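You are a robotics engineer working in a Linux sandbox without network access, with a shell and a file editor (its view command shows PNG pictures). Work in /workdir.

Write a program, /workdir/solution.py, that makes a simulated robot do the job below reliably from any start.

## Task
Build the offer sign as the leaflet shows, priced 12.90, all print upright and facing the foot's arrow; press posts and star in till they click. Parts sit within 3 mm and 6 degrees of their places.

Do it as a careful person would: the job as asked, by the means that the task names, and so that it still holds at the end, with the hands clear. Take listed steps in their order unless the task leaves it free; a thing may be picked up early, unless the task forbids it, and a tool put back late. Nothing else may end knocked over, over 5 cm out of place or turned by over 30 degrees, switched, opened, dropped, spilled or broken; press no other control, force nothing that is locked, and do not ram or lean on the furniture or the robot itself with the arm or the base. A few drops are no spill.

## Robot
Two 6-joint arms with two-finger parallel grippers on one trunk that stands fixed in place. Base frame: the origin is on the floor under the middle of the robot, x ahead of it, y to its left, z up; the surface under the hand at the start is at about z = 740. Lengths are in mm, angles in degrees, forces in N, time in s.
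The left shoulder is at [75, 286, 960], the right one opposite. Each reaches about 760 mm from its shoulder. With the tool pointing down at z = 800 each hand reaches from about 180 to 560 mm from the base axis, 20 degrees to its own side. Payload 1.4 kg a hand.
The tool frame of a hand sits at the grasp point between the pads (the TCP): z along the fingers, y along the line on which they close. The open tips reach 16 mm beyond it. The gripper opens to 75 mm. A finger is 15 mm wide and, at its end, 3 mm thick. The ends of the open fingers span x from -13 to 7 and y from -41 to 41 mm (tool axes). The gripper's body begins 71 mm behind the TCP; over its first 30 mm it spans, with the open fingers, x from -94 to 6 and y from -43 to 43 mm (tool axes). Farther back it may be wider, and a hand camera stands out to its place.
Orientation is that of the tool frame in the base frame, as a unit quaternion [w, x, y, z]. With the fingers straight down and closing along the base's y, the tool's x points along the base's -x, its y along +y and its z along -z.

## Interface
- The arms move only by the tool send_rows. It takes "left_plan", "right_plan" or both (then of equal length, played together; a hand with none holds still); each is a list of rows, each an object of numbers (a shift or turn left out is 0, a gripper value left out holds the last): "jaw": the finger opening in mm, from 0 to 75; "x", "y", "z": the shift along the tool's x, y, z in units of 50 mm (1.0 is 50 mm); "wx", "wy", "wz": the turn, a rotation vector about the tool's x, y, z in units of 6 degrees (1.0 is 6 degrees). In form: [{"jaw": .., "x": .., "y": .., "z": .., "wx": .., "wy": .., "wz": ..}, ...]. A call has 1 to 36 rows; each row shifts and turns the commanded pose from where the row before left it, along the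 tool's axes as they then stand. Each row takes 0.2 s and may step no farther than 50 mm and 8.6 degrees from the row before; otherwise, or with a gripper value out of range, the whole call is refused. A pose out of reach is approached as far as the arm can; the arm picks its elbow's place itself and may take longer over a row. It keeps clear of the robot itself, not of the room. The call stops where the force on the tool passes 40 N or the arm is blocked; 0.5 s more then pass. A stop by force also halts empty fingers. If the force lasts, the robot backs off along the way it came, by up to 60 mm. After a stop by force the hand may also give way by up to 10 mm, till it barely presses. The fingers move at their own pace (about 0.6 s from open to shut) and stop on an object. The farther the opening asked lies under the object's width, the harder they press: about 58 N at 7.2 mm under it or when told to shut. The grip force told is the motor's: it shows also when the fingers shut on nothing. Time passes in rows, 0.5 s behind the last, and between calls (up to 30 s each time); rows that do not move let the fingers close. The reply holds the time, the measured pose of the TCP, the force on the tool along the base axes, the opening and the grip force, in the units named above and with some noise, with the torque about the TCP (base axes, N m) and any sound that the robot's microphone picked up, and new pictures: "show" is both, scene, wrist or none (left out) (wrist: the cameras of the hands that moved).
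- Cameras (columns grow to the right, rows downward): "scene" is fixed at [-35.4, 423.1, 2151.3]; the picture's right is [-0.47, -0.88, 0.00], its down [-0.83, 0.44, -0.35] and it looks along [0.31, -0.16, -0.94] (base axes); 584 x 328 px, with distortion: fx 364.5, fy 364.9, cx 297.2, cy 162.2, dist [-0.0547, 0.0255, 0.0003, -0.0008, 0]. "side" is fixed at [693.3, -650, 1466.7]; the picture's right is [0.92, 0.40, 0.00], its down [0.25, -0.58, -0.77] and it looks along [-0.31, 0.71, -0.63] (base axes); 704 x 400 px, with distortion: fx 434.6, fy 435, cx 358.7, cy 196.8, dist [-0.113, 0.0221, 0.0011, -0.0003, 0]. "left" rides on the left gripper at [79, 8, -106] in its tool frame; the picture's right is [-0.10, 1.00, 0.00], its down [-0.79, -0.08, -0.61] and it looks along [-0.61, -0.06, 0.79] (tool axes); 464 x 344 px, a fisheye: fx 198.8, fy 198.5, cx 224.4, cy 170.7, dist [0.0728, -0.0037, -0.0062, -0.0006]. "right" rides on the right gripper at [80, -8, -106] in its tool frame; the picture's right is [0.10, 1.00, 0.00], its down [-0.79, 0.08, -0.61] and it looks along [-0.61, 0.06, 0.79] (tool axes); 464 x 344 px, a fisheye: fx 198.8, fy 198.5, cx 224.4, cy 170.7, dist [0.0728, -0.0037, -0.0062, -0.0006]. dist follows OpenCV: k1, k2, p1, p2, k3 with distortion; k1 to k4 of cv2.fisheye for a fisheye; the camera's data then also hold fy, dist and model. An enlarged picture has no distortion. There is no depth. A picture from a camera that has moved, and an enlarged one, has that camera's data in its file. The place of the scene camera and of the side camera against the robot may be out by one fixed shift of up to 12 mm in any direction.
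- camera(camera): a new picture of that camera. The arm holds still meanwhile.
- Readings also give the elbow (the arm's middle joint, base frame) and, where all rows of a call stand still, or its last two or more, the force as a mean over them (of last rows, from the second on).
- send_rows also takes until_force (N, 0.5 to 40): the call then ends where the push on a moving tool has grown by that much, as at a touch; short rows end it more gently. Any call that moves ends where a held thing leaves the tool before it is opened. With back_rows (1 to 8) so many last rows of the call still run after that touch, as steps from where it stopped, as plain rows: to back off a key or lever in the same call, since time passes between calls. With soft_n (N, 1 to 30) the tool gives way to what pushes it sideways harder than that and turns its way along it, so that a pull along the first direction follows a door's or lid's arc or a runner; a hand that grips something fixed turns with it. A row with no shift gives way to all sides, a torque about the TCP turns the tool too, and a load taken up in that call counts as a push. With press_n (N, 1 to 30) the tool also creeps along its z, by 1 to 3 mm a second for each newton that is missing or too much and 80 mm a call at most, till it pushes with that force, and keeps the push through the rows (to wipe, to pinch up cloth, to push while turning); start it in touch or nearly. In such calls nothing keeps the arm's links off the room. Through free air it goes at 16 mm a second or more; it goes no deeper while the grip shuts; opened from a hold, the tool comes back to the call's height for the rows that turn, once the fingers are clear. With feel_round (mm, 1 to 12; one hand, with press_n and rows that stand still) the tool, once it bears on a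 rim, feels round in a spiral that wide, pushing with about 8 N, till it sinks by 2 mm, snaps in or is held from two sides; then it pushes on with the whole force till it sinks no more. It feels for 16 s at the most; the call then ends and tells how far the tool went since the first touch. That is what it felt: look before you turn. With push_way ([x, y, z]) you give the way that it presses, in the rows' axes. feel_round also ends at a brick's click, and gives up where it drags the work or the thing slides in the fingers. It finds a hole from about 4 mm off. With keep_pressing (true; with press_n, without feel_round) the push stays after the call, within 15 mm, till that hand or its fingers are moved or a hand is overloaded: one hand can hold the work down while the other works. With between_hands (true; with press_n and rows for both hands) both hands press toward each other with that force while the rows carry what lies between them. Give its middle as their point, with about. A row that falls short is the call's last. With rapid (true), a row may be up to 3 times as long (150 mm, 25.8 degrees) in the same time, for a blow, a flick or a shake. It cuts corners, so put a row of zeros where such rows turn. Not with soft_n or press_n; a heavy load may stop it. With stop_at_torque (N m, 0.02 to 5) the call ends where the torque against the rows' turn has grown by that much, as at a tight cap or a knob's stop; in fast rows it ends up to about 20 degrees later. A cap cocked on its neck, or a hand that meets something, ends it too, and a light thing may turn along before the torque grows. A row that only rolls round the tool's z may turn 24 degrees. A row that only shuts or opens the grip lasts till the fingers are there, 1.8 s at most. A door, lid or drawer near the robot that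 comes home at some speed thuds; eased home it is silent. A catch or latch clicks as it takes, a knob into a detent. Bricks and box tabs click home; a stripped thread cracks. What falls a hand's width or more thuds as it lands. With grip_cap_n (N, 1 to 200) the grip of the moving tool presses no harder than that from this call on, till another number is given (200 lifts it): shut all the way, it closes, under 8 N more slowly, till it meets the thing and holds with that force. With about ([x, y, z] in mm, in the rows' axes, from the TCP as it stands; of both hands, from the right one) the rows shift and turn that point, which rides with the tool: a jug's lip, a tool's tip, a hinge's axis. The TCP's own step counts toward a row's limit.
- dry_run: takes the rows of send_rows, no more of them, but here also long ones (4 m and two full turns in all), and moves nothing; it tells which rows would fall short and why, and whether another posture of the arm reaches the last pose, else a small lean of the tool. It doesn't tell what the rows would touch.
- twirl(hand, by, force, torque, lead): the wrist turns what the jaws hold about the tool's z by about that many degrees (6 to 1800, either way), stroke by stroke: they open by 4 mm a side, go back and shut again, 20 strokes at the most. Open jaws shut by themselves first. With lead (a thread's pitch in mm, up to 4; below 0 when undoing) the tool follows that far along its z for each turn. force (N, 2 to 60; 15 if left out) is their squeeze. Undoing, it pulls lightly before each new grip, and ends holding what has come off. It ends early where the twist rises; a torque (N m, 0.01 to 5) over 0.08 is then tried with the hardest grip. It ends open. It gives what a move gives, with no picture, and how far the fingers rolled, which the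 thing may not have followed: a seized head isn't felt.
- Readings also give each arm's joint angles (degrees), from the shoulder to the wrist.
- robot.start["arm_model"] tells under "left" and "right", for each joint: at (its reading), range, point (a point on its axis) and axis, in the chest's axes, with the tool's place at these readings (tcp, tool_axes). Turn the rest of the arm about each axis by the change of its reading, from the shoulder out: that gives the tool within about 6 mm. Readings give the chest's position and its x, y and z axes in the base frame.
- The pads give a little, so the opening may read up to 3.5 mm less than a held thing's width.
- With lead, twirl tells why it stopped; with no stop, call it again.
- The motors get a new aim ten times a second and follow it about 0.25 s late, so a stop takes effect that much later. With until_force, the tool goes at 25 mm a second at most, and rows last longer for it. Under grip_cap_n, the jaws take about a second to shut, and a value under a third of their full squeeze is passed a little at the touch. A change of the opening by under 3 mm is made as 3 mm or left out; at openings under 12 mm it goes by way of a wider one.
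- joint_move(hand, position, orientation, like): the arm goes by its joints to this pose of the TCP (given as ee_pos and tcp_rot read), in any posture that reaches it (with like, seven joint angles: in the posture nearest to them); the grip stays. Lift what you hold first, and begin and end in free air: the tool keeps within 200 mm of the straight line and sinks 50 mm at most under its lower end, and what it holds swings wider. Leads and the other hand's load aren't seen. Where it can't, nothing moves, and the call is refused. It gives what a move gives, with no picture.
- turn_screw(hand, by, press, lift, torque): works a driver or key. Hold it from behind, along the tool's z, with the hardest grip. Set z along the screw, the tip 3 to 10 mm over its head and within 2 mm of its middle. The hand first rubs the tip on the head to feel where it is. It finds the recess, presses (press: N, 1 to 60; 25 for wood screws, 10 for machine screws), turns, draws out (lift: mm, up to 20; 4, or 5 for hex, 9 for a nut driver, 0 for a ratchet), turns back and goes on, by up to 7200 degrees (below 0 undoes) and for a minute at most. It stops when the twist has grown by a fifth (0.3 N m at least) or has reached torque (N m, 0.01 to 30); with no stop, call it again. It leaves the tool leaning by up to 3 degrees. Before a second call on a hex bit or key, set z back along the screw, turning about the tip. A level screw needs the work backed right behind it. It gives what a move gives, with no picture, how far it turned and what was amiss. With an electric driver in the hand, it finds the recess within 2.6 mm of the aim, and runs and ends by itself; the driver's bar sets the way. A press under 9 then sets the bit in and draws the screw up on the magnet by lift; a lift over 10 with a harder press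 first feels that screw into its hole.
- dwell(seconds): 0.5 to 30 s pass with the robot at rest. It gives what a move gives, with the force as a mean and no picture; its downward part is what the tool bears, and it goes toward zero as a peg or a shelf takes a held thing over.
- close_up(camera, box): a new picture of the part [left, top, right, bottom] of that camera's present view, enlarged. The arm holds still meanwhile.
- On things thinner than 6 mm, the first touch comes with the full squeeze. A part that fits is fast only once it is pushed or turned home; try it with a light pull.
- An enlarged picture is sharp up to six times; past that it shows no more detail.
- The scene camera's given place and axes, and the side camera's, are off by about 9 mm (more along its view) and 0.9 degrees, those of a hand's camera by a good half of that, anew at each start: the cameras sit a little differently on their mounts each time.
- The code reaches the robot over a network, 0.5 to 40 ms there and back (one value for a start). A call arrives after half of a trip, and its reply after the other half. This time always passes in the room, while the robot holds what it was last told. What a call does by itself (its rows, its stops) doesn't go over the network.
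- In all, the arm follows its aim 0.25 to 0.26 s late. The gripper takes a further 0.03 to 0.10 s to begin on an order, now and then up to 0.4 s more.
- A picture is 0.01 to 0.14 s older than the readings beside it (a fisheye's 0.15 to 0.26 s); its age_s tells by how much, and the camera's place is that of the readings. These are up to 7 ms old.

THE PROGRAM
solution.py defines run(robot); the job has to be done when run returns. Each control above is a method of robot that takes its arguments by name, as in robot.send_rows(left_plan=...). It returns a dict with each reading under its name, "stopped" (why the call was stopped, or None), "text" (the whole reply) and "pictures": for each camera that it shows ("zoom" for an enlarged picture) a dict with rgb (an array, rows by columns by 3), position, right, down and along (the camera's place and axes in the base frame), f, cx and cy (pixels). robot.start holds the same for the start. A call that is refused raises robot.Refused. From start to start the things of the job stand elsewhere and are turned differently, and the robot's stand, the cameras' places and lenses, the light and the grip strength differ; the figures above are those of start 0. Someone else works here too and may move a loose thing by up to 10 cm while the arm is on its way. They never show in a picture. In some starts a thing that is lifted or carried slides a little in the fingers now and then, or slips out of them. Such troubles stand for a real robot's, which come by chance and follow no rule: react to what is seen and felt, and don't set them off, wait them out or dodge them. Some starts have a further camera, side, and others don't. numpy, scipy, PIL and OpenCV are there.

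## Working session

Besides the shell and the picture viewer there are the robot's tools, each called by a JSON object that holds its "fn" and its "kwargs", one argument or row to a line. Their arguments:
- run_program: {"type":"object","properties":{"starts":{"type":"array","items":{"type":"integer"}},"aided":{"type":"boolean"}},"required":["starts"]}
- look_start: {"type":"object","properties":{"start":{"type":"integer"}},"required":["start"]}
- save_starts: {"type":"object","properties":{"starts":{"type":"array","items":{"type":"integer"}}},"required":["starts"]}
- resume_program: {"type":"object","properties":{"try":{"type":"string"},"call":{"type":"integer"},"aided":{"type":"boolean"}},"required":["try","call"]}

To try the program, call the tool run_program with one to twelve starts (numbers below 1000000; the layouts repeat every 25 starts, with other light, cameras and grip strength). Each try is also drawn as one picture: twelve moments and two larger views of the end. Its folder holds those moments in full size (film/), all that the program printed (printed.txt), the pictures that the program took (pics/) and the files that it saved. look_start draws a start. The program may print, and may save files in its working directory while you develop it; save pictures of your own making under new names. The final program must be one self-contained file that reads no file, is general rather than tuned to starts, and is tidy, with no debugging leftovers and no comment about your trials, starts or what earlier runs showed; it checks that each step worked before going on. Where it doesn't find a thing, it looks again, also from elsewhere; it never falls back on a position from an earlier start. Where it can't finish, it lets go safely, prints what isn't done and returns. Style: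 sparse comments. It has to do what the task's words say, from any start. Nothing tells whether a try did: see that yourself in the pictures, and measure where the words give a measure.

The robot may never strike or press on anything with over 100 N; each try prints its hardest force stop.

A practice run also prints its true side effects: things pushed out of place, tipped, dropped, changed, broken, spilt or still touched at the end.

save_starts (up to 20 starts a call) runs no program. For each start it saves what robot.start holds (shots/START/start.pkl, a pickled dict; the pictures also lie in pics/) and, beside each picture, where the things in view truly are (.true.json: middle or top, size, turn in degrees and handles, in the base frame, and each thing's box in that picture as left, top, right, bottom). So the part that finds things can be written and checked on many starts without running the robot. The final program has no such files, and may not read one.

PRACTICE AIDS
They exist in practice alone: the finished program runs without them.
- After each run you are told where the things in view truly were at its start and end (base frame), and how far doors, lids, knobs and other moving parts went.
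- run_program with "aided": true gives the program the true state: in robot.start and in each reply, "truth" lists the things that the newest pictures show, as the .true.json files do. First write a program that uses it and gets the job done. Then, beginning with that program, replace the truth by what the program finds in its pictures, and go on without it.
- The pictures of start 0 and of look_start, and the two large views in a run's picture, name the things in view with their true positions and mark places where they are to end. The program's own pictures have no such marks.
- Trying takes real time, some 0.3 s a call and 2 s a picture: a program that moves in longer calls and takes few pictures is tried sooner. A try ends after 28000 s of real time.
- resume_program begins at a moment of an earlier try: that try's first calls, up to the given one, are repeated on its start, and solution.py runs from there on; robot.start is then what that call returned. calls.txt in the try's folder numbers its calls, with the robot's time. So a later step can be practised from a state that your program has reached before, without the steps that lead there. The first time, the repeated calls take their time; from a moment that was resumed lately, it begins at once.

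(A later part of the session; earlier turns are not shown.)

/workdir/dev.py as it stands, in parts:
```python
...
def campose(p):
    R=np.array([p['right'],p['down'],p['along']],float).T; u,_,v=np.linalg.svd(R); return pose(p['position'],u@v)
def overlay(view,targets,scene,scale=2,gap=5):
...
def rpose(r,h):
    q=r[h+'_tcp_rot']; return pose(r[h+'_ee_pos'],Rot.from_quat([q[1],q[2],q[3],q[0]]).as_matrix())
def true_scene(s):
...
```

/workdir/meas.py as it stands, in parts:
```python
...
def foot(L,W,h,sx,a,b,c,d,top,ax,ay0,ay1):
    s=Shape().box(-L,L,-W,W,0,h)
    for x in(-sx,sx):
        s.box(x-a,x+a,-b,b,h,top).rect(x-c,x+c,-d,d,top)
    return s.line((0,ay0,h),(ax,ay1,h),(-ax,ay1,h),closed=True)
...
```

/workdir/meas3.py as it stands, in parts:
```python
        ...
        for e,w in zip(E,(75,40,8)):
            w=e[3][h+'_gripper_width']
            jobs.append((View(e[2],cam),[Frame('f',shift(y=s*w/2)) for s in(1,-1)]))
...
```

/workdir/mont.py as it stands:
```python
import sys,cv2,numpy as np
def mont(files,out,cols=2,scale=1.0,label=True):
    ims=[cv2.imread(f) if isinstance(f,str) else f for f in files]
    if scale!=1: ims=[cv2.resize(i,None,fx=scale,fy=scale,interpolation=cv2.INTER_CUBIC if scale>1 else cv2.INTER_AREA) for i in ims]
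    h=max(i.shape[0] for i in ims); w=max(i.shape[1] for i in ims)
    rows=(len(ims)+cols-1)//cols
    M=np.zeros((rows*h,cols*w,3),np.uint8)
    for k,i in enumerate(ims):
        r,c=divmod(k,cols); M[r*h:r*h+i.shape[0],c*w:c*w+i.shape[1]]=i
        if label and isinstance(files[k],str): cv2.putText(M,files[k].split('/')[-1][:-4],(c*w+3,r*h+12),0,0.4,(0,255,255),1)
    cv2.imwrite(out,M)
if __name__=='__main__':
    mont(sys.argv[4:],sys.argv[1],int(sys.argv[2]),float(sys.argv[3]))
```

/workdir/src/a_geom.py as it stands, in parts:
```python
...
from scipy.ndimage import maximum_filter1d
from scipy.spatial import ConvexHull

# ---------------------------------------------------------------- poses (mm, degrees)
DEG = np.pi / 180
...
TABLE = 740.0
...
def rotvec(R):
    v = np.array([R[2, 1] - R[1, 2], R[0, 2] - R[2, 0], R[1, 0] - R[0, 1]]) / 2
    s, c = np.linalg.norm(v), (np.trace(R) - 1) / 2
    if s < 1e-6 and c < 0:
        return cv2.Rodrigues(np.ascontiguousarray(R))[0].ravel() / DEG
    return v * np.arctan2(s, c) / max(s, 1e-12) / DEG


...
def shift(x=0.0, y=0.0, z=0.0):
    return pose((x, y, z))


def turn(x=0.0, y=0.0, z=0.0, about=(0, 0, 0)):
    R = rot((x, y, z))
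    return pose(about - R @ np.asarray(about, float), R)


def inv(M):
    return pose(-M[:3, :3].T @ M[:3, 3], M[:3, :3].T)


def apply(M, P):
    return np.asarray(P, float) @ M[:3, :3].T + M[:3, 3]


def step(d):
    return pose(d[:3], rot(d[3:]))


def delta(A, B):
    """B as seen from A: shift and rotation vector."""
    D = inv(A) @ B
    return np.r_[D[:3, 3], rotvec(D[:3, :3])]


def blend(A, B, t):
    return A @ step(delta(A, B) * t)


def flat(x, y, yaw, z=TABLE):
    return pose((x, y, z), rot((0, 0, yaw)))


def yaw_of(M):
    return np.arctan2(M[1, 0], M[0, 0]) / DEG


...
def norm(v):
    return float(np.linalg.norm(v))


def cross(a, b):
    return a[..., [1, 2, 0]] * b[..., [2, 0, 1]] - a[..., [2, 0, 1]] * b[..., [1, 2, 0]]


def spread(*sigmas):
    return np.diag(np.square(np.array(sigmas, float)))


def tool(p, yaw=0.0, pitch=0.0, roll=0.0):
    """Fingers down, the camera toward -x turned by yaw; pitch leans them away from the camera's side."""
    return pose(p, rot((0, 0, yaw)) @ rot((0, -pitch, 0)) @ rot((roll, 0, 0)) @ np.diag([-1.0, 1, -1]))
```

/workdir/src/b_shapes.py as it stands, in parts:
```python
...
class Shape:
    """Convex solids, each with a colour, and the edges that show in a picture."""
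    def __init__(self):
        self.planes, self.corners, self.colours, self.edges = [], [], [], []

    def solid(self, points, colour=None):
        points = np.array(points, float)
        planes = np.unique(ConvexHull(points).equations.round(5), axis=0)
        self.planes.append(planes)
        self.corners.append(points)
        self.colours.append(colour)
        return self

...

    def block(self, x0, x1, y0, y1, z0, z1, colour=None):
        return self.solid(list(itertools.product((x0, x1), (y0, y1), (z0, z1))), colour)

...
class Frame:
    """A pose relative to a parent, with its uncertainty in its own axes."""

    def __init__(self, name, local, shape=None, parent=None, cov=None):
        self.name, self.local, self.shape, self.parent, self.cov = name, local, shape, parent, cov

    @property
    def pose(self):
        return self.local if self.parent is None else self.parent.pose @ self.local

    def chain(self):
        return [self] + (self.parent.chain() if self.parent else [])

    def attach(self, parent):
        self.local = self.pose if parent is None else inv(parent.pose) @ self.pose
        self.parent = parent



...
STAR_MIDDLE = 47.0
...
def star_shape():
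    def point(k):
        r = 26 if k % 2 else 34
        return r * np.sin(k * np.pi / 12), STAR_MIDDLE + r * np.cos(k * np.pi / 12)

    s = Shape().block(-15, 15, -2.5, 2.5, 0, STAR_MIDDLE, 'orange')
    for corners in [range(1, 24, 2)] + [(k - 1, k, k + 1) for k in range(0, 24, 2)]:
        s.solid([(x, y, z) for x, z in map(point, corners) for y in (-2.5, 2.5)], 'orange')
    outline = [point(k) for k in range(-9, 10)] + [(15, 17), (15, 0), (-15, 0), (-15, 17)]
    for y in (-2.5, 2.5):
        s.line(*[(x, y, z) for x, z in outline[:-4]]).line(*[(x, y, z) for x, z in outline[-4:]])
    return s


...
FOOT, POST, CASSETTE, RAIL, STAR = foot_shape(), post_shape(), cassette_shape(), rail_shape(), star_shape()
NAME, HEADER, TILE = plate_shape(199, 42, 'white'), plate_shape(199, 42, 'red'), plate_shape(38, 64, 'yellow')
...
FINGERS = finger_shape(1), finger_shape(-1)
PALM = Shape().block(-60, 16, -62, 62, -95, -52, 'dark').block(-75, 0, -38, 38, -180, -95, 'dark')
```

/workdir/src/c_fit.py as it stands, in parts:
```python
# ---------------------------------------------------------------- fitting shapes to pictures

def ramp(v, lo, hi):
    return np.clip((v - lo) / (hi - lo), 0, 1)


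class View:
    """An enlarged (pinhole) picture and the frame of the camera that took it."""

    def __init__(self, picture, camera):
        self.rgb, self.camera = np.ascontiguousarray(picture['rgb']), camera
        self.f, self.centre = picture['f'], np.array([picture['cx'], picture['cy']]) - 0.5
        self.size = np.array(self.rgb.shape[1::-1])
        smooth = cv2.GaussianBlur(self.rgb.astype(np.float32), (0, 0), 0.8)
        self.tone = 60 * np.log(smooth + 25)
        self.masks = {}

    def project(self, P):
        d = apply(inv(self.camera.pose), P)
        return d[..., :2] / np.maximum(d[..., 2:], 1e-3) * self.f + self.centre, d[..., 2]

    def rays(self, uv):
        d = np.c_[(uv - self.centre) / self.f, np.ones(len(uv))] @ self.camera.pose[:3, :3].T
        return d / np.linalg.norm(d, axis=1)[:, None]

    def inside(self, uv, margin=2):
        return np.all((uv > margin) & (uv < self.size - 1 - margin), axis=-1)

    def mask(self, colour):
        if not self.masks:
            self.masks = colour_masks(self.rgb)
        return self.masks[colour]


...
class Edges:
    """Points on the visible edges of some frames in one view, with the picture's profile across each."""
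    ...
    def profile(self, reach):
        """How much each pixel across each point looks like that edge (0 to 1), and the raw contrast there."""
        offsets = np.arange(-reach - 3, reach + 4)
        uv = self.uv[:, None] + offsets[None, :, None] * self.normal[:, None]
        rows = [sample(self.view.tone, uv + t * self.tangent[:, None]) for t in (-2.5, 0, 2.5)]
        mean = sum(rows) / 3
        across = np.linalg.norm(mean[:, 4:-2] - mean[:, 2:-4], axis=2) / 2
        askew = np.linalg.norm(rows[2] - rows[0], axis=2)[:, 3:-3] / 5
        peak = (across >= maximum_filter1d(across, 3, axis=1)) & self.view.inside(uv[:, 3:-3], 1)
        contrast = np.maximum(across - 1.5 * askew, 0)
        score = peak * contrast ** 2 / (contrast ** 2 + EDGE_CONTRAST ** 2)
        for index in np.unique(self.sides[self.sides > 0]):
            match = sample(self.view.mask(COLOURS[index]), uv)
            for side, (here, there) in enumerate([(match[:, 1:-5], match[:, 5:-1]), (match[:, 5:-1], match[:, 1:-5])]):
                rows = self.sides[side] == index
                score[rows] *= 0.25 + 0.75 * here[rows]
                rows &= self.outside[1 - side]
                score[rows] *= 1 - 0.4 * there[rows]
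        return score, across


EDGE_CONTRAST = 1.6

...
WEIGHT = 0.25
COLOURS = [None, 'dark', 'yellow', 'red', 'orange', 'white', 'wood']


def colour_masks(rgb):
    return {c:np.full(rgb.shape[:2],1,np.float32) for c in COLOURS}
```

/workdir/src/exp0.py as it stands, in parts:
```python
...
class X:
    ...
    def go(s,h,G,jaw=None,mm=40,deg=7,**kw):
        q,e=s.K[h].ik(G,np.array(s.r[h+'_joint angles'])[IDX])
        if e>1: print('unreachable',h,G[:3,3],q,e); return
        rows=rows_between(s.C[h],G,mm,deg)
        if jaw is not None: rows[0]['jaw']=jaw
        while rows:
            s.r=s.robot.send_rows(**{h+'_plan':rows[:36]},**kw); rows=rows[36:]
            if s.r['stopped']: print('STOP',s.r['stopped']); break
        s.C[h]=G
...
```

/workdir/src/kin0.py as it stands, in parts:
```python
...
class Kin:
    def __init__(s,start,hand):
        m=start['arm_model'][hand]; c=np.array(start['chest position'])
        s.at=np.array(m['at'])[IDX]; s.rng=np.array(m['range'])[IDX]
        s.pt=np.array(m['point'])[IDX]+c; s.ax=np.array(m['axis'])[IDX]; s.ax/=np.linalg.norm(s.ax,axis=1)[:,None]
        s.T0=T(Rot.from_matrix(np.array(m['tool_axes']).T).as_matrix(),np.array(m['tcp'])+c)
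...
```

View /workdir/v/b.png

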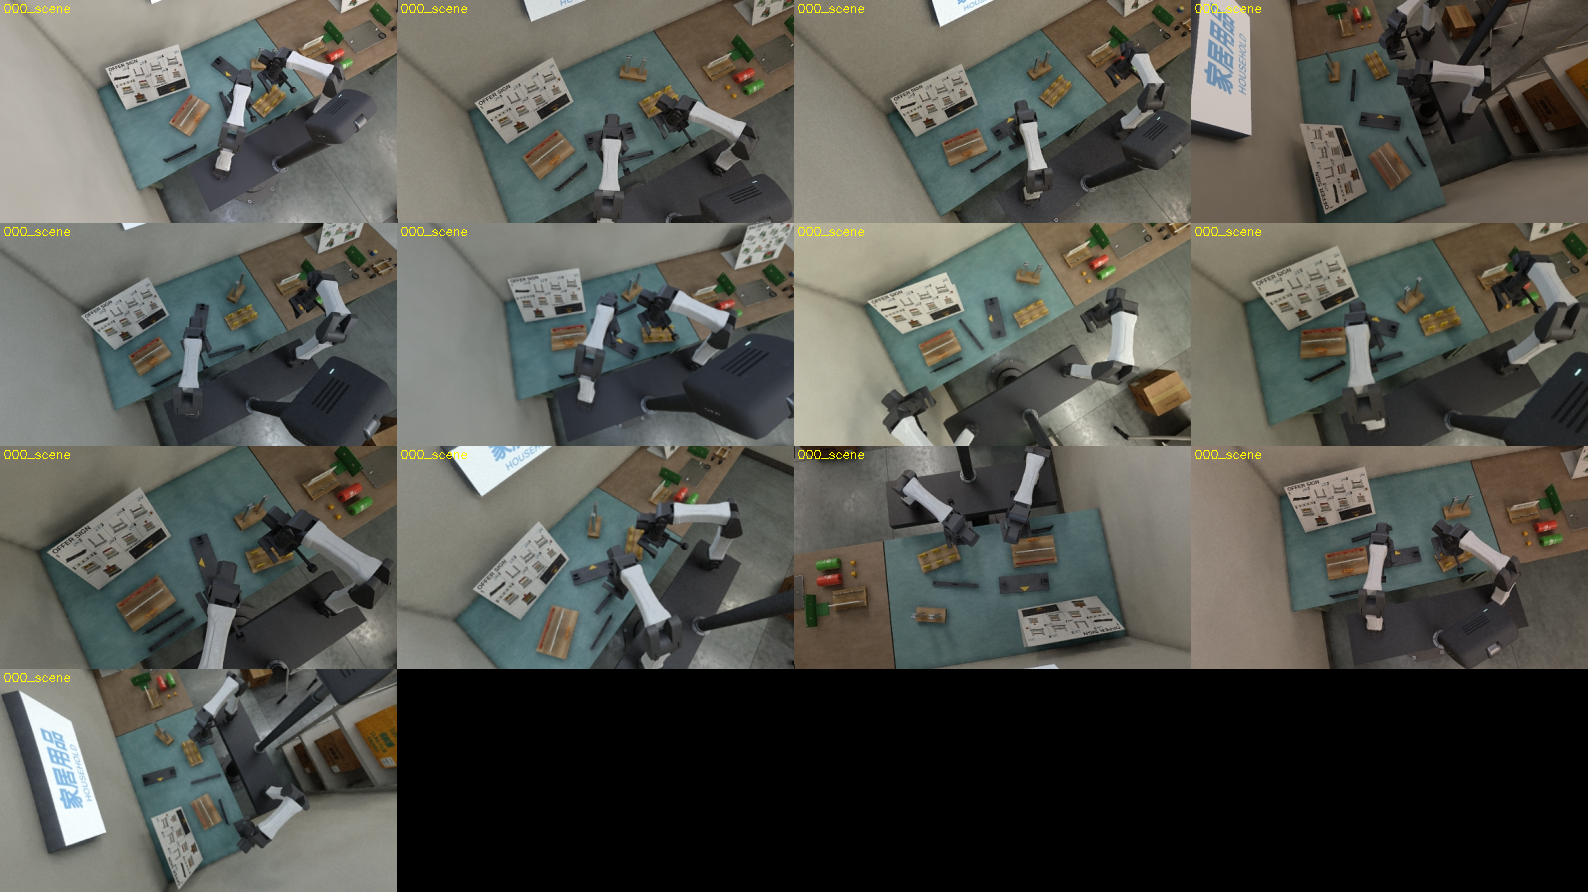

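```bash
cd /workdir; python3 - <<'E'
s=open('src/c_fit.py').read()
head=s[:s.index('class View:')]
head+='''def colour_masks(rgb):
    """How much each pixel looks like each colour, judged against the teal of the table."""
    smooth = cv2.GaussianBlur(rgb.astype(np.float32), (0, 0), 0.8)
    red, green, blue = np.log(smooth + 10).transpose(2, 0, 1)
    a, b, v = red - green, blue - green, smooth.max(2)
    teal = (a < -0.11) & (a > -0.5) & (np.abs(b) < 0.15) & (v > 55)
    if teal.mean() > 0.04:
        a, b, v = a - np.median(a[teal]) - 0.22, b - np.median(b[teal]) + 0.02, v / np.median(v[teal])
    else:
        v = v / 140
    strong = ramp(-b, 0.45, 0.65)
    return {'table': ramp(-a, 0.11, 0.16) * ramp(b, -0.2, -0.12) * ramp(v, 0.35, 0.5),
            'dark': ramp(-v, -0.85, -0.68) * ramp(b, -0.25, -0.15) * np.maximum(ramp(a, -0.18, -0.12), ramp(-v, -0.5, -0.35)),
            'yellow': strong * ramp(-a, -0.42, -0.3),
            'orange': strong * ramp(a, 0.28, 0.38) * ramp(-a, -0.8, -0.65),
            'red': ramp(a, 0.35, 0.55) * ramp(b, -0.8, -0.6),
            'wood': ramp(a, 0.06, 0.12) * ramp(-a, -0.42, -0.32) * ramp(-b, 0.12, 0.19) * ramp(b, -0.7, -0.55),
            'white': ramp(a, -0.13, -0.06) * ramp(-a, -0.18, -0.11) * ramp(b, -0.25, -0.17) * ramp(v, 0.6, 0.8)}


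'''
body=s[s.index('class View:'):s.index('EDGE_CONTRAST = 1.6')]
tail='''class Belief:
    """The joint uncertainty of all frames: a shift and a turn for each, in its own axes."""

    def __init__(self):
        self.frames, self.cov = [], np.zeros((0, 0))

    def slots(self, frames):
        return np.concatenate([6 * self.frames.index(f) + np.arange(6) for f in frames])

    def loosen(self, frame, sigmas, keep=1.0):
        if frame not in self.frames:
            self.frames.append(frame)
            self.cov = np.pad(self.cov, (0, 6))
        k = self.slots([frame])
        self.cov[k] *= keep
        self.cov[:, k] *= keep
        self.cov[k, k] += np.square(sigmas)


class Fit:
    """Moves the frames, within their uncertainty, until the targets' edges lie on the pictures' edges."""

    def __init__(self, belief, jobs, scene, tries=300):
        self.belief, self.jobs, self.scene = belief, jobs, scene
        involved = [f for view, targets in jobs for t in [view.camera, *targets] for f in t.chain()]
        self.free = [f for f in belief.frames if f in involved]
        k = belief.slots(self.free)
        variance, axes = np.linalg.eigh(belief.cov[np.ix_(k, k)])
        sigma, axes = np.sqrt(variance[variance > 1e-6]), axes[:, variance > 1e-6]
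        self.root, self.gain = axes * sigma, belief.cov[:, k] @ axes / sigma
        self.means, self.state = [f.local for f in belief.frames], np.zeros(len(sigma))
        if tries:
            self.search(tries)
        for width in (2.5, 1.5, 1.0):
            self.refine(width)

    def collect(self, gap):
        self.sets = [Edges(view, targets, self.scene, self.free, gap) for view, targets in self.jobs]
        self.targets = [targets[i] for e, (_, targets) in zip(self.sets, self.jobs) for i in e.who]
        return np.concatenate([e.J for e in self.sets]) @ self.root

    def profiles(self, reach):
        return [np.concatenate(a) for a in zip(*[e.profile(reach) for e in self.sets if len(e.P)])]

    def move(self, state):
        self.state = state
        for frame, mean, d in zip(self.belief.frames, self.means, (self.gain @ state).reshape(-1, 6)):
            frame.local = mean @ step(d)

    def undo(self):
        self.move(0 * self.state)

    def accept(self):
        self.belief.cov = self.belief.cov - self.gain @ (np.eye(len(self.state)) - self.cov) @ self.gain.T

    def search(self, tries):
        J = self.collect(13)
        if len(J) < 6:
            return
        effect, axes = np.linalg.eigh(J.T @ J)
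        axes = axes[:, effect >= min(1.0, effect[-1])]
        J = (J @ axes).astype(np.float32)
        reach = int(np.clip(3 * np.percentile(np.linalg.norm(J, axis=1), 85) + 4, 8, 90))
        score = self.profiles(reach)[0]
        x = np.arange(-reach, reach + 1, dtype=np.float32)
        H = np.random.default_rng(0).normal(size=(tries, J.shape[1])) * np.linspace(0, 1.7, tries)[:, None] ** 0.5

        def cells():
            return np.arange(len(J)) * len(x) + np.clip(np.rint(H.astype(np.float32) @ J.T), -reach, reach).astype(int) + reach

        for width, share in ((reach / 6, 1), (reach / 10, 1), (3, 0.3), (2, 0.3), (1.3, 1)):
            width = max(width, 1.3)
            kernel = np.exp(-0.5 * ((x[:, None] - x) / width) ** 2)
            mass = (score @ kernel).astype(np.float32)
            pull = (((score * x) @ kernel - mass * x) / (mass + 0.3)).astype(np.float32).ravel()
            gain = np.linalg.inv(J.T @ J * (0.125 / width ** 2) + np.eye(J.shape[1]))
            for _ in range(5):
                H = H + (pull[cells()] @ J * (0.25 / width ** 2) - H) @ gain
            merit = np.minimum(mass, 1).ravel()[cells()].sum(1) - 0.7 * (H * H).sum(1)
            H = H[np.argsort(-merit)[:max(1, int(len(H) * share))]]
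        self.move(axes @ H[0])

    def refine(self, width, reach=7):
        J = self.collect(8)
        self.cov, self.weights = np.eye(len(self.state)), np.zeros(len(J))
        if not len(J):
            return
        score, across = self.profiles(reach)
        left, right = np.roll(across, 1, axis=1), np.roll(across, -1, axis=1)
        x = np.arange(-reach, reach + 1) + np.clip((right - left) / (2 * (2 * across - left - right) + 1e-9), -0.5, 0.5)
        rows, d = np.arange(len(J)), np.zeros(J.shape[1])
        for _ in range(6):
            miss = x - (J @ d)[:, None]
            likely = score * np.exp(-0.5 * (miss / width) ** 2)
            best = likely.argmax(1)
            self.weights = likely[rows, best]
            weighted = J.T * self.weights * 0.5
            self.cov = np.linalg.inv(weighted @ J + np.eye(len(d)))
            d = d + self.cov @ (weighted @ miss[rows, best] - self.state - d)
        self.move(self.state + d)

    def support(self, *frames):
        """The share of these frames' edge points that the pictures bear out; next to none if few are in view."""
        w = self.weights[np.array([t in frames for t in self.targets], bool)]
        return float(w.sum() / (len(w) + 4))

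'''
body=body.replace("EDGE_CONTRAST ** 2","2.5")
head=head.replace("def ramp","COLOURS = [None, 'dark', 'yellow', 'red', 'orange', 'white', 'wood']\n\n\ndef ramp")
open('src/c_fit.py','w').write(head+body+tail)
s=open('src/b_shapes.py').read()
s=s.replace("self.planes, self.corners, self.colours, self.edges = [], [], [], []","self.planes, self.corners, self.colours, self.edges, self.boxes = [], [], [], [], []")
s=s.replace("""    def block(self, x0, x1, y0, y1, z0, z1, colour=None):
        return self.solid(""","""    def bound(self, *limits):
        limits = np.reshape(limits, (3, 2))
        self.boxes.append((limits.mean(1), np.ptp(limits, axis=1) / 2))
        return self

    def block(self, x0, x1, y0, y1, z0, z1, colour=None):
        return self.bound(x0, x1, y0, y1, z0, z1).solid(""")
s=s.replace("s = Shape().block(-15, 15, -2.5, 2.5, 0, STAR_MIDDLE, 'orange')","s = Shape().block(-15, 15, -2.5, 2.5, 0, STAR_MIDDLE, 'orange').bound(-32, 32, -2.5, 2.5, 20, 80)")
s=s.replace('''    """A pose relative to a parent, with its uncertainty in its own axes."""

    def __init__(self, name, local, shape=None, parent=None, cov=None):
        self.name, self.local, self.shape, self.parent, self.cov = name, local, shape, parent, cov
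''','''    """A pose relative to a parent."""

    def __init__(self, name, local, shape=None, parent=None):
        self.name, self.local, self.shape, self.parent = name, local, shape, parent
''')
open('src/b_shapes.py','w').write(s)
s=open('src/a_geom.py').read()
s=s.replace('''def spread(*sigmas):
    return np.diag(np.square(np.array(sigmas, float)))


''','').replace("from scipy.spatial import ConvexHull","from scipy.spatial import ConvexHull\nfrom scipy.spatial.transform import Rotation")
open('src/a_geom.py','w').write(s)
E
cat > src/e_arm.py <<'E'
# ---------------------------------------------------------------- the arms

LINKS = [((0, 0, 0), 2), ((20, 0, 0), 1), ((0, 0, 264), 1), ((-60, 0, 245), 1), ((0, 0, 74), 0), ((0, 0, 0), 2)]
GRASP_POINT = shift(44, 0, 166.5)
LOW, HIGH = np.array([-100, -70, 24, -85, -84, -115]), np.array([100, 110, 160, 85, 84, 115])
STIFFNESS = np.array([80, 80, 80, 10, 10, 10]) * DEG
FRICTION = np.array([0.3, 0.75, 0.45, 0.5, 0.5, 0.35])
JOINT_DOUBT = (0.5, 1.0, 1.0, 2.5, 1.6, 3.0)
PLAY = np.array([1.0, 1.0, 1.0, 0.3, 0.3, 0.25])


def spin(axis, angles):
    M = np.tile(np.eye(4), np.shape(angles) + (1, 1))
    i, j = (axis + 1) % 3, (axis + 2) % 3
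    M[..., i, i] = M[..., j, j] = np.cos(angles * DEG)
    M[..., j, i], M[..., i, j] = np.sin(angles * DEG), -np.sin(angles * DEG)
    return M


def forward(base, q):
    """The poses of the six links and of the tool, for one posture or many."""
    poses = [base]
    for k, (offset, axis) in enumerate(LINKS):
        poses.append(poses[-1] @ shift(*offset) @ spin(axis, q[..., k]))
    return poses[1:] + [poses[-1] @ GRASP_POINT]


def inverse(base, G):
    """The posture for one tool pose or many; out of reach, the elbow comes out below its range."""
    W = inv(base) @ G @ inv(GRASP_POINT)
    heading = np.arctan2(W[..., 1, 3], W[..., 0, 3]) / DEG
    W = spin(2, -heading) @ W
    lean = np.arctan2(W[..., 0, 2], W[..., 2, 2]) % (2 * np.pi)
    out, up = W[..., 0, 3] - 20 - 74 * np.sin(lean), W[..., 2, 3] - 74 * np.cos(lean)
    upper, lower = 264, np.hypot(60, 245)
    bend = np.arccos(np.clip((out ** 2 + up ** 2 - upper ** 2 - lower ** 2) / (2 * upper * lower), -1, 1))
    shoulder = np.arctan2(out, up) - np.arctan2(lower * np.sin(bend), upper + lower * np.cos(bend))
    elbow = bend + np.arctan2(60, 245)
    wrist = lean - shoulder - elbow, -np.arcsin(W[..., 1, 2]), np.arctan2(W[..., 1, 0], W[..., 1, 1])
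    return np.stack([heading * DEG, shoulder, elbow, *wrist], axis=-1) / DEG


def sag(q):
    """How far the joints give under the arm's weight beyond what the motors read."""
    a = q * DEG
    lean = a[..., 1:4].sum(-1)
    return np.stack([0 * lean, 0.65 * np.sin(a[..., 1]), 0 * lean, 0.85 * np.sin(lean),
                     0.3 * np.sin(a[..., 4]) * np.cos(lean), 0 * lean], axis=-1)


def room(q):
    """Degrees left to the nearest joint limit."""
    return np.minimum(q - LOW, HIGH - q).min(-1)


def beads(a, b, radius, gap=None):
    count = int(np.ceil(norm(np.subtract(b, a)) / (gap or radius))) + 1
    return np.c_[np.linspace(a, b, count), np.full(count, radius)]


def hand_beads(opening):
    """Balls that fill the hand, in the tool's axes."""
    rows = [(14, -8, 1.8), (8, -12, 2.2), (1, -17, 2.8), (-7, -24, 3.5), (-16, -32, 5), (-27, -44, 7.5), (-40, -66, 10.5), (-54, -92, 13)]
    balls = [beads((-44, 0, -105), (-44, 0, -165), 31), beads((-82, 0, -100), (-82, 0, -115), 17),
             beads((0, 0, -118), (75, 0, -118), 9, 14), [(88, 4, -118, 19), (88, -4, -118, 19)]]
    for side in (1, -1):
        for z, back, r in rows:
            y = side * (opening / 2 + r)
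            balls.append(beads((5.5 - r, y, z), (back + r, y, z), r, max(1.5 * r, 5.5)))
        for y in np.linspace(8, max(opening / 2 + 28, 38), 3):
            balls.append(beads((-9, side * y, -77), (-79, side * y, -77), 17, 24))
    return np.concatenate(balls)


LINK_BEADS = {1: beads((0, 0, 130), (0, 0, 264), 42), 2: beads((-45, 0, 20), (-60, 0, 245), 42),
              3: np.array([(0, 0, 30, 45), (-45, 0, 45, 36), (-50, 0, 74, 38)], float)}


def part_beads(shape):
    balls = []
    for middle, half in shape.boxes:
        r = min(half.min(), 12)
        axes = [np.linspace(r - h, h - r, int(np.ceil((h - r) / 7)) + 1) for h in half]
        balls += [(*(middle + p), r) for p in itertools.product(*axes)]
    return np.array(balls)


def read_pose(reply, side):
    w, x, y, z = reply[side + '_tcp_rot']
    return pose(reply[side + '_ee_pos'], Rotation.from_quat([x, y, z, w]).as_matrix())


def camera_pose(picture):
    axes = np.array([picture['right'], picture['down'], picture['along']], float).T
    return pose(picture['position'], Rotation.from_matrix(axes).as_matrix())


class Arm:
    """One arm: its readings, the chain of frames that tells where the hand truly is, and its motion."""

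    def __init__(self, cell, side):
        self.cell, self.side, self.held = cell, side, None
        start, belief = cell.robot.start, cell.belief
        chest = pose(start['chest position'], np.array(start['chest axes'], float).T)
        self.base = chest @ shift(*start['arm_model'][side]['point'][0][:2])
        self.root, self.joints = Frame('root', self.base), []
        belief.loosen(self.root, (11, 5, 5, 0, 0, 0))
        for (offset, axis), doubt in zip(LINKS, JOINT_DOUBT):
            self.joints.append(Frame('joint', shift(*offset), parent=([self.root] + self.joints)[-1]))
            belief.loosen(self.joints[-1], np.eye(6)[3 + axis] * doubt)
        self.hand = Frame('hand', GRASP_POINT, PALM, self.joints[-1])
        self.fingers = [Frame('finger', np.eye(4), shape, self.hand) for shape in FINGERS]
        self.aim = read_pose(start, side)
        self.lens = start['pictures'][side]
        self.camera = Frame(side, inv(self.aim) @ camera_pose(self.lens), parent=self.hand)
        belief.loosen(self.camera, (4, 4, 4, 0.4, 0.4, 0.4))
        self.q, self.angles, self.bias, self.lost = np.zeros(6), np.zeros(6), np.zeros(6), True
        self.read(start)

    def read(self, reply):
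        self.reading = read_pose(reply, self.side)
        self.opening, self.force = reply[self.side + '_gripper_width'], np.array(reply[self.side + '_ft_force'])
        q = inverse(self.base, self.reading)
        for joint, (_, axis), change in zip(self.joints, LINKS, q + sag(q) - self.angles):
            joint.local = joint.local @ spin(axis, change)
        travel = max(np.abs(q - self.q).max() - 0.25, 0)
        self.q, self.angles = q, q + sag(q)
        keep = np.exp(-travel / 20)
        self.hand.local = blend(GRASP_POINT, self.hand.local, keep)
        self.cell.belief.loosen(self.hand, PLAY * np.sqrt(1 - keep ** 2), keep)
        for finger, side in zip(self.fingers, (1, -1)):
            finger.local = shift(y=side * self.opening / 2)

    def offsets(self):
        return np.array([rotvec(joint.local[:3, :3] @ spin(axis, -angle)[:3, :3])[axis]
                         for joint, (_, axis), angle in zip(self.joints, LINKS, self.angles)])

    def links(self, q):
        poses = forward(self.root.local, q + sag(q) + self.offsets())
        return poses[:6] + [poses[5] @ self.hand.local]

    def posture(self, G):
        """The readings at which the hand truly lies at G."""
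        q = inverse(self.root.local, G @ inv(self.hand.local) @ GRASP_POINT) - self.offsets()
        return q - sag(q)

    def balls(self, q, opening=None, load=None):
        """Middles and radii of balls that fill the arm, and a load (shape, pose in the hand), in each posture."""
        groups = {**LINK_BEADS, 6: hand_beads(self.opening if opening is None else opening)}
        if load:
            balls = part_beads(load[0])
            groups[6] = np.r_[groups[6], np.c_[apply(load[1], balls[:, :3]), balls[:, 3]]]
        links = self.links(np.atleast_2d(q))
        middles = [b[:, :3] @ links[k][:, :3, :3].transpose(0, 2, 1) + links[k][:, None, :3, 3] for k, b in groups.items()]
        return np.concatenate(middles, axis=1).astype(np.float32), np.concatenate([b[:, 3] for b in groups.values()])

    def load(self):
        return (self.held.shape, self.held.local) if self.held else None

    def lead(self):
        return inverse(self.base, self.aim) - self.q

    def strain(self, force, point, torque=(0, 0, 0)):
        """How far the aim must lead each joint for the hand to exert a force at a point."""
        links = self.links(self.q)
        return np.array([M[:3, axis] @ (cross(point - M[:3, 3], np.asarray(force, float)) / 1000 + torque)
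                         for M, (_, axis) in zip(links, LINKS)]) / STIFFNESS

    def send(self, aims, jaw=None, **options):
        """Plays joint aims, one to a row."""
        rows = []
        for goal in forward(self.base, np.clip(aims, LOW - 2.5, HIGH + 2.5))[-1]:
            d = delta(self.aim, goal)
            for left in range(int(max(norm(d[:3]) / 48, norm(d[3:]) / 8.3)) + 1, 0, -1):
                d = delta(self.aim, goal) / left
                rows.append(dict(zip(('x', 'y', 'z', 'wx', 'wy', 'wz'), (d / [50, 50, 50, 6, 6, 6]).tolist())))
                self.aim = self.aim @ step(d)
        if jaw is not None:
            rows[0]['jaw'] = float(jaw)
        for k in range(0, len(rows), 36):
            reply = self.cell.call('send_rows', **{self.side + '_plan': rows[k:k + 36]}, **options)
            if reply['stopped'] or options:
                self.aim, self.lost = self.reading @ delta_aim(self), True
            if reply['stopped']:
                return False
        return True

    def resync(self):
        """After a stop the commanded pose is unknown; a joint move to where the hand is sets it anew."""
        M = forward(self.base, self.q + self.bias)[-1]
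        x, y, z, w = Rotation.from_matrix(M[:3, :3]).as_quat()
        try:
            self.cell.call('joint_move', hand=self.side, position=M[:3, 3].tolist(), orientation=[w, x, y, z])
            self.aim, self.lost = M, False
        except self.cell.robot.Refused:
            pass

    def follow(self, path, speed=32.0, rest=1, jaw=None, strain=0.0, learn=True):
        """Goes through joint readings, easing in and out, with the aim leading by the joints' friction."""
        Q = np.vstack([self.q, path])
        Q = np.concatenate([np.linspace(a, b, 2 + int(np.abs(b - a).max()))[k > 0:] for k, (a, b) in enumerate(zip(Q, Q[1:]))])
        tips = forward(self.base, Q)[-1][:, :3, 3]
        way = np.r_[0, np.cumsum(np.maximum(np.linalg.norm(np.diff(tips, axis=0), axis=1), 5 * np.abs(np.diff(Q, axis=0)).max(1)) + 1e-6)]
        count = int(way[-1] / speed + np.sqrt(way[-1] / 12)) + 1
        pace = np.minimum(np.minimum(np.arange(count) + 1, count - np.arange(count)), 4)
        points = np.stack([np.interp(np.cumsum(pace) / pace.sum() * way[-1], way, Q[:, k]) for k in range(6)], axis=1)
        lead, aims = self.lead() - self.bias - self.strained, []
        for change, q, share in zip(np.diff(points, axis=0, prepend=[self.q]), points, np.arange(1, count + 1) / count):
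            lead = np.clip(lead + 4 * change, -FRICTION, FRICTION)
            aims.append(q + self.bias + lead + self.strained * (1 - share) + strain * share)
        self.strained = strain
        done = self.send(aims + aims[-1:] * rest, jaw)
        if done and learn:
            self.bias = self.bias + np.clip(0.6 * (Q[-1] - self.q), -1.5, 1.5) * (np.abs(lead) > 0.99 * FRICTION)
        return done

    strained = 0.0


def delta_aim(arm):
    return inv(arm.reading) @ forward(arm.base, arm.q + arm.bias)[-1]

E
cat > t.py <<'E'
from dev import *
for s in(0,5):
  L,st=pickle.load(open(f'runs/008_start{s}/log.pkl','rb'))
  for h,sg in(('left',-1),('right',1)):
    base=pose(np.array(st['chest position'])+[*st['arm_model'][h]['point'][0][:2],0]); D=[]
    for e in L:
        if e[1]!=h or e[0]!='cal': continue
        j=np.array(e[3][h+'_joint angles'])[[0,1,3,4,5,6]]; a=np.array([sg*j[0],j[1],j[2],j[3],sg*(j[4]-90),sg*j[5]]); M=rpose(e[3],h)
        D.append(np.r_[delta(forward(base,a)[-1],M),inverse(base,M)-a,delta(forward(base,inverse(base,M))[-1],M)[:1]])
    print(np.mean(D,0),np.std(D,0))
print(len(hand_beads(30)),[len(part_beads(s)) for s in(POST,NAME,FOOT,TILE,STAR,RAIL,CASSETTE)])
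E
python3 t.py
```

```text
[ 0.11 -0.1  -0.15 -0.02 -0.   -0.03 -0.01 -0.07  0.08 -0.01 -0.01 -0.05 -0.  ] [0.29 0.31 0.17 0.06 0.05 0.06 0.04 0.06 0.11 0.09 0.06 0.06 0.  ]
[ 0.12  0.05 -0.29  0.01 -0.01 -0.    0.01 -0.09  0.07  0.02  0.01  0.01 -0.  ] [0.26 0.26 0.22 0.05 0.07 0.05 0.05 0.06 0.09 0.1  0.05 0.06 0.  ]
[ 0.11 -0.01 -0.23 -0.    0.02  0.01 -0.02 -0.03  0.02  0.03  0.01 -0.02  0.  ] [0.28 0.21 0.23 0.04 0.05 0.06 0.04 0.05 0.07 0.07 0.04 0.06 0.  ]
[ 0.06  0.05 -0.12  0.01 -0.02  0.02 -0.01 -0.04  0.03  0.02 -0.02  0.01 -0.  ] [0.27 0.25 0.21 0.06 0.07 0.05 0.05 0.05 0.08 0.09 0.06 0.06 0.  ]
114 [118, 60, 141, 24, 42, 34, 54]
```

```bash
cd /workdir; sed -i 's/^from scipy.spatial import ConvexHull/from scipy.sparse.csgraph import dijkstra\nfrom scipy.spatial import ConvexHull/' src/a_geom.py
cat > src/f_cell.py <<'E'
# ---------------------------------------------------------------- the work place: pictures, clearance, routes

class Trouble(Exception):
    """A step did not work out."""


def lens_curve(lens):
    """Distances from the axis in a pinhole picture and, for each, in this camera's own."""
    k = lens['dist']
    if lens.get('model') == 'fisheye':
        t = np.linspace(0, 1.45, 300)
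        return np.tan(t), t * np.polyval([k[3], k[2], k[1], k[0], 1], t ** 2)
    r = np.linspace(0, 1.2, 300)
    return r, r * np.polyval([k[1], k[0], 1], r ** 2)


def rescale(xy, source, target):
    r = np.linalg.norm(xy, axis=-1, keepdims=True) + 1e-9
    return xy / r * np.interp(r, source, target)


def zoom_box(lens, points, least):
    """The box of the camera's picture whose enlargement shows these points (in the camera's axes)."""
    xy = np.clip(points[:, :2] / np.maximum(points[:, 2:], 10), -1.5, 1.5)
    middle, half = (xy.max(0) + xy.min(0)) / 2, np.maximum(np.ptp(xy, axis=0) / 2, least)
    want = np.array([middle - half, middle + half])
    straight, bent = lens_curve(lens)
    centre, size = np.array([lens['cx'], lens['cy']]), np.array(lens['rgb'].shape[1::-1])
    box = rescale(want, straight, bent)
    for _ in range(6):
        got = rescale(np.array(list(itertools.product(*box.T))), bent, straight)
        box = box + rescale(want, straight, bent) - rescale(np.array([got.min(0), got.max(0)]), straight, bent)
    low, high = box * lens['f'] + centre
    low = np.clip(np.floor(low), 0, size - 12)
    return [int(v) for v in (*low, *np.clip(np.ceil(high), low + 12, size))]


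def around(point, radius):
    return np.asarray(point, float) + radius * np.r_[np.eye(3), -np.eye(3)]


def outline(*frames):
    return np.concatenate([apply(f.pose, np.concatenate(f.shape.corners)) for f in frames])


def box_gap(P, M, boxes):
    local = apply(inv(M), P).astype(np.float32)
    gaps = []
    for middle, half in boxes:
        x, y, z = (np.abs(local - middle.astype(np.float32)) - half.astype(np.float32)).T
        outside = np.sqrt(np.maximum(x, 0) ** 2 + np.maximum(y, 0) ** 2 + np.maximum(z, 0) ** 2)
        gaps.append(outside + np.minimum(np.maximum(np.maximum(x, y), z), 0))
    return np.min(gaps, axis=0)


class Cell:
    def __init__(self, robot):
        self.robot, self.belief, self.things, self.clicks = robot, Belief(), [], 0
        self.rng = np.random.default_rng(1)
        self.left, self.right = self.arms = Arm(self, 'left'), Arm(self, 'right')
        self.lens = robot.start['pictures']['scene']
        self.camera = Frame('scene', camera_pose(self.lens))
        self.belief.loosen(self.camera, (7, 7, 10, 0.7, 0.7, 0.7))

    def call(self, name, **arguments):
        reply = getattr(self.robot, name)(**arguments)
        if 'left_ee_pos' in reply:
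            for arm in self.arms:
                arm.read(reply)
        self.clicks += 'click' in reply['text'].lower()
        return reply

    def other(self, arm):
        return self.left if arm is self.right else self.right

    def scene(self):
        return self.things + [f for arm in self.arms for f in (arm.hand, *arm.fingers)]

    def picture(self, eye, points):
        """An enlarged view of these points, from a hand's camera or (with the cell as eye) from the scene camera."""
        box = zoom_box(eye.lens, apply(inv(eye.camera.pose), points), 0.08 if eye is self else 0.17)
        return View(self.call('close_up', camera=eye.camera.name, box=box)['pictures']['zoom'], eye.camera)

    def fit(self, jobs, tries=400):
        return Fit(self.belief, jobs, self.scene(), tries)

    def clearance(self, arm, q, opening=None, load=None, things=None, alone=False, reach=60):
        """For each posture, the room round the arm and its load; the larger balls get a wider berth."""
        P, r = arm.balls(q, opening, load)
        r = np.where(r > 12.5, r * 1.2, r)
        gap = (P[..., 2] - TABLE).ravel()
        flat_points = P.reshape(-1, 3)
        for thing in self.things if things is None else things:
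            if thing is not arm.held and thing.shape.boxes:
                corners = outline(thing)
                near = np.flatnonzero(np.all((flat_points > corners.min(0) - reach - 50) & (flat_points < corners.max(0) + reach + 50), axis=1))
                if len(near):
                    gap[near] = np.minimum(gap[near], box_gap(flat_points[near], thing.pose, thing.shape.boxes))
        gap = np.minimum(gap, box_gap(flat_points, np.eye(4), STAND.boxes))
        gap = (gap.reshape(P.shape[:2]) - r).min(1)
        if not alone:
            other = self.other(arm)
            gap = np.minimum(gap, apart(P, r, *other.balls(other.q)))
        return np.minimum(gap, reach)

    def route(self, arm, goal, opening=None, margin=22):
        """Postures that lead to the goal clear of everything, or None."""
        def gaps(q):
            return self.clearance(arm, q, opening, arm.load())

        def distance(a, b):
            return np.linalg.norm((a - b) * [7, 7, 5, 3, 3, 2], axis=-1)

        ends = np.array([arm.q, goal])
        tight = np.minimum(gaps(ends), margin) - 1.5

        def free(a, b):
            q = np.linspace(a, b, int(distance(a, b) / 14) + 2)
            return np.all(gaps(q) > np.minimum((tight[:, None] + 0.15 * distance(q, ends[:, None])).min(0), margin))

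        if free(*ends):
            return [goal]
        hands = arm.links(ends)[-1]
        raised = np.concatenate([arm.posture(shift(z=z) @ hands) for z in (40, 90, 150)])
        for count in (150, 500):
            mix = self.rng.uniform(0, 1, (count, 1))
            loose = ends[0] * mix + ends[1] * (1 - mix) + self.rng.normal([0, -14, -4, -8, 0, 0], [14, 18, 18, 22, 18, 18], (count, 6))
            nodes = np.r_[raised, np.clip(loose, LOW, HIGH)]
            nodes = np.r_[ends, nodes[(room(nodes) >= 0) & (gaps(nodes) > margin)]]
            cost, checked = distance(nodes[:, None], nodes) + 30, set()
            for _ in range(count):
                previous = dijkstra(cost, indices=1, return_predecessors=True)[1]
                path = [0]
                while path[-1] not in (1, -9999):
                    path.append(previous[path[-1]])
                if path[-1] != 1:
                    break
                for a, b in zip(path, path[1:]):
                    if (a, b) not in checked and not free(nodes[a], nodes[b]):
                        cost[a, b] = cost[b, a] = 0
                        break
                    checked.add((a, b))
                else:
                    return list(nodes[path[1:]])
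        return None

    def travel(self, arm, goal, jaw=None):
        if arm.lost:
            arm.resync()
        path = self.route(arm, goal, None if jaw is None else max(jaw, arm.opening))
        if path is None or not arm.follow(path, jaw=jaw, rest=2):
            raise Trouble(f'the {arm.side} arm found no free way')

    def glide(self, arm, G, speed=14.0, **options):
        """Moves the hand straight to a pose."""
        here = arm.hand.pose
        count = int(norm(delta(here, G)) / 8) + 1
        path = arm.posture(np.array([blend(here, G, t) for t in np.arange(1, count + 1) / count]))
        return arm.follow(np.clip(path, LOW - 2, HIGH + 2), speed, **options)


def apart(P, r, Q, s):
    """The least gap between one set of balls, in each of its postures, and another."""
    keep, Q, s = (r > 7) | (np.arange(len(r)) % 6 == 0), Q.reshape(-1, 3), np.tile(s, len(Q))
    Q, s = Q[(s > 7) | (np.arange(len(s)) % 6 == 0)], s[(s > 7) | (np.arange(len(s)) % 6 == 0)]
    return (cdist(P[:, keep].reshape(-1, 3), Q) - s - 12).min(1).reshape(len(P), -1).__sub__(r[keep]).min(1)


STAND = Shape().block(-130, 110, -400, 400, 600, 895).block(-200, 0, -70, 70, 895, 1800)

E
sed -i 's/^from scipy.spatial.transform import Rotation/from scipy.spatial.distance import cdist\nfrom scipy.spatial.transform import Rotation/' src/a_geom.py
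cat > src/dbg.py <<'E'
# ---- development only
import pickle, time
np.set_printoptions(precision=2,suppress=True,linewidth=200)
def overlay(view,targets,scene,scale=1.5,gap=5):
    e=Edges(view,targets,scene,[],gap)
    im=cv2.resize(view.rgb[:,:,::-1],None,fx=scale,fy=scale,interpolation=cv2.INTER_CUBIC)
    for u in e.uv: cv2.circle(im,tuple(np.rint(((u+.5)*scale-.5)*8).astype(int).tolist()),6,(255,0,255),-1,cv2.LINE_AA,3)
    return im
DBG=dict(n=0,calls=0,t=0,reply=None)
def dump(F,tag=''):
    for v,t in F.jobs:
        DBG['n']+=1; cv2.imwrite(f"o_{DBG['n']:03d}_{tag}_{v.camera.name}.jpg",overlay(v,t,F.scene),[1,88])
    return DBG['n']
_call=Cell.call
def call(self,name,**a):
    r=_call(self,name,**a); DBG['calls']+=1; DBG['t']=r.get('time_s',DBG['t']); DBG['reply']=r
    extra=[l for l in r['text'].splitlines() if any(w in l.lower() for w in('sound','click','thud','short','left the','slid','slip'))]
    if r['stopped'] or extra: log('   !',name,r['stopped'],extra)
    return r
Cell.call=call
def log(*a): print(f"[{DBG['calls']} {DBG['t']:.0f}s]",*a)
def truths(cell,r):
    T={}
    for t in r.get('truth') or []: T.setdefault(t['name'],[]).append(t)
    return T
E
cat > mk.py <<'E'
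import sys,glob
parts=[open(f).read().rstrip('\n')+'\n' for f in sorted(glob.glob('/workdir/src/[a-z]_*.py'))]
parts+=[open('/workdir/'+f).read() for f in sys.argv[1:]]
open('/workdir/solution.py','w').write('\n\n'.join(parts))
compile(open('/workdir/solution.py').read(),'s','exec')
E
mkdir -p ex; cat > ex/common.py <<'E'
PARK=np.array([40,5,95,75,0,0.])
def setup(robot):
    c=Cell(robot)
    for arm,s in zip(c.arms,(1,-1)):
        arm.resync(); arm.follow([PARK*[s,1,1,1,1,1]],jaw=75,rest=2)
    r=c.call('camera',camera='scene'); T=truths(c,r); print(r['text'][:300],list(r.keys()),list(T))
    g=lambda n:flat(*T[n][0]['centre'][:2],T[n][0]['yaw'])
    def add(name,M,shape,parent=None):
        f=Frame(name,M,shape,parent); c.things.append(f); c.belief.loosen(f,(.5,.5,.05,.02,.02,.5) if parent is None else (.3,.3,.1,.5,.3,.3)); return f
    c.foot=add('foot',g('sign foot'),FOOT); c.rail=add('rail',g('top rail'),RAIL); c.cassette=add('cassette',g('price cassette'),CASSETTE)
    c.pb=add('pb',g('post block'),POST_BLOCK); c.tb=add('tb',g('tile block'),TILE_BLOCK); c.sb=add('sb',g('name slat'),SLAT_BLOCK)
    c.posts=[add('post',shift(x,0,8),POST,c.pb) for x in(-40,40)]; c.tiles=[add('tile',shift(x,y,8),TILE,c.tb) for y in(-32,32) for x in(-70,0,70)]
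    c.name=add('name',shift(0,0,8),NAME,c.sb); c.header=add('header',shift(0,55,8),HEADER,c.sb); c.star=add('star',shift(0,-55,8),STAR,c.sb)
    for arm,s in zip(c.arms,(1,-1)):
        v=c.picture(arm,apply(arm.hand.pose,[(5,62,-50),(5,-62,-50),(-30,0,35)])); F=c.fit([(v,arm.fingers)],1500); F.accept(); log('mount',v.f,F.support(*arm.fingers),dump(F,'mount'))
        for G in [tool((330,s*230,1000),-s*20,15),tool((380,s*120,1010),-s*95,-10),tool((340,s*260,1000),s*60,5),tool((420,s*60,1030),-s*30,30)]:
            q=arm.posture(G); c.travel(arm,q); arm.send([q+arm.bias+arm.lead()*0]*2)
            v=c.picture(arm,apply(arm.camera.pose,[(-110,-100,100),(110,30,100)])); F=c.fit([(v,c.things)],1000); F.accept()
            log(arm.side,q.round(),'err',arm.q-q,'bias',arm.bias,'sup',round(F.support(*c.things),2),'off',arm.offsets(),arm.root.local[:3,3],dump(F,'cal'))
        c.travel(arm,PARK*[s,1,1,1,1,1])
    return c
def servo(c,arm,G,tol=.6,n=10,point=(0,0,0),verbose=False):
    for i in range(n):
        e=apply(G,point)-apply(arm.hand.pose,point)
        if verbose: log('    servo',e,delta(arm.hand.pose,G)[3:],'dq',arm.posture(G)-arm.q,'lead',arm.lead(),'bias',arm.bias)
        if norm(e)<tol: break
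        arm.follow([arm.posture(G)],14,rest=0)
    return i,norm(e)
E
cat > ex/e1.py <<'E'
def run(robot):
    c=setup(robot); arm=c.right
    for k in range(6):
        G=tool((400+c.rng.normal(0,10),-40+c.rng.normal(0,10),900+c.rng.normal(0,10)),70,10); c.travel(arm,arm.posture(G)); log('servo',servo(c,arm,G,.4,14,(0,0,50),k<2))
    # grasp the nearer socket
    best=None
    for x,yaw,pitch in itertools.product((-106,106),(0,90,180,270),(0,10,20,30,-10)):
        g=tool((x,0,30),yaw,pitch); q=arm.posture(np.array([shift(z=z)@c.foot.pose@g for z in(0,60)]))
        sc=min(room(q).min(),15)-.1*abs(pitch)+min(c.clearance(arm,q,55).min(),2)*5-.02*np.abs(q[:,5]).max()
        if best is None or sc>best[0]: best=(sc,g,q,x,yaw,pitch)
    log(best[0],best[2:]); g=best[1]
    c.travel(arm,best[2][1],jaw=55); servo(c,arm,shift(z=60)@c.foot.pose@g,2,3)
    def look(tag):
        arm.send([arm.q+arm.lead()]*2); F=c.fit([(c.picture(arm,outline(c.foot)),[c.foot])],800); F.accept(); log(tag,F.support(c.foot),c.foot.pose[:3,3],yaw_of(c.foot.pose),dump(F,tag),truths(c,DBG['reply']).get('sign foot'))
    look('pre'); c.glide(arm,c.foot.pose@g); log(servo(c,arm,c.foot.pose@g,1,5)); look('at')
    arm.send([arm.q+arm.lead()]*6,jaw=0); log('grip',arm.opening,arm.force)
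    q0=arm.q.copy()
    for F in(5,10,15,20):
        s=arm.strain((0,0,-F),arm.hand.pose[:3,3]); arm.send([q0+arm.bias+s]*4); log('press',F,s,arm.q-q0,arm.force,DBG['reply']['right_mean force'],DBG['reply']['right_torque'])
    for F in(0,5,10,15,20,0):
        s=arm.strain((0,0,F),arm.hand.pose[:3,3]); arm.send([q0+arm.bias+s]*4); log('lift',F,s,arm.q-q0,arm.hand.pose[:3,3],arm.force,DBG['reply']['right_mean force'],DBG['reply']['right_torque'])
    G=arm.hand.pose; d=np.r_[(np.array([300,-50])-G[:2,3]),0]; d/=norm(d)
    for k in range(1,9):
        goal=shift(*d*k*15)@G; c.glide(arm,goal,learn=False); log('drag',goal[:3,3]-arm.hand.pose[:3,3],delta(arm.hand.pose,goal)[3:],arm.lead(),arm.force,DBG['reply']['right_torque'],arm.opening)
    G=goal; sg=1 if arm.q[5]>0 else -1
    for k in range(1,9):
        goal=turn(z=sg*k*6,about=G[:3,3])@G; c.glide(arm,goal,learn=False); log('turn',goal[:3,3]-arm.hand.pose[:3,3],delta(arm.hand.pose,goal)[3:],arm.lead(),arm.force,DBG['reply']['right_torque'],arm.opening)
    arm.send([arm.q+arm.bias]*3); arm.send([arm.q+arm.bias]*4,jaw=55); c.glide(arm,shift(z=70)@arm.hand.pose)
    print(truths(c,c.call('camera',camera='scene')).get('sign foot'))
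E
python3 mk.py src/dbg.py ex/common.py ex/e1.py
```

```text
(no output)
```

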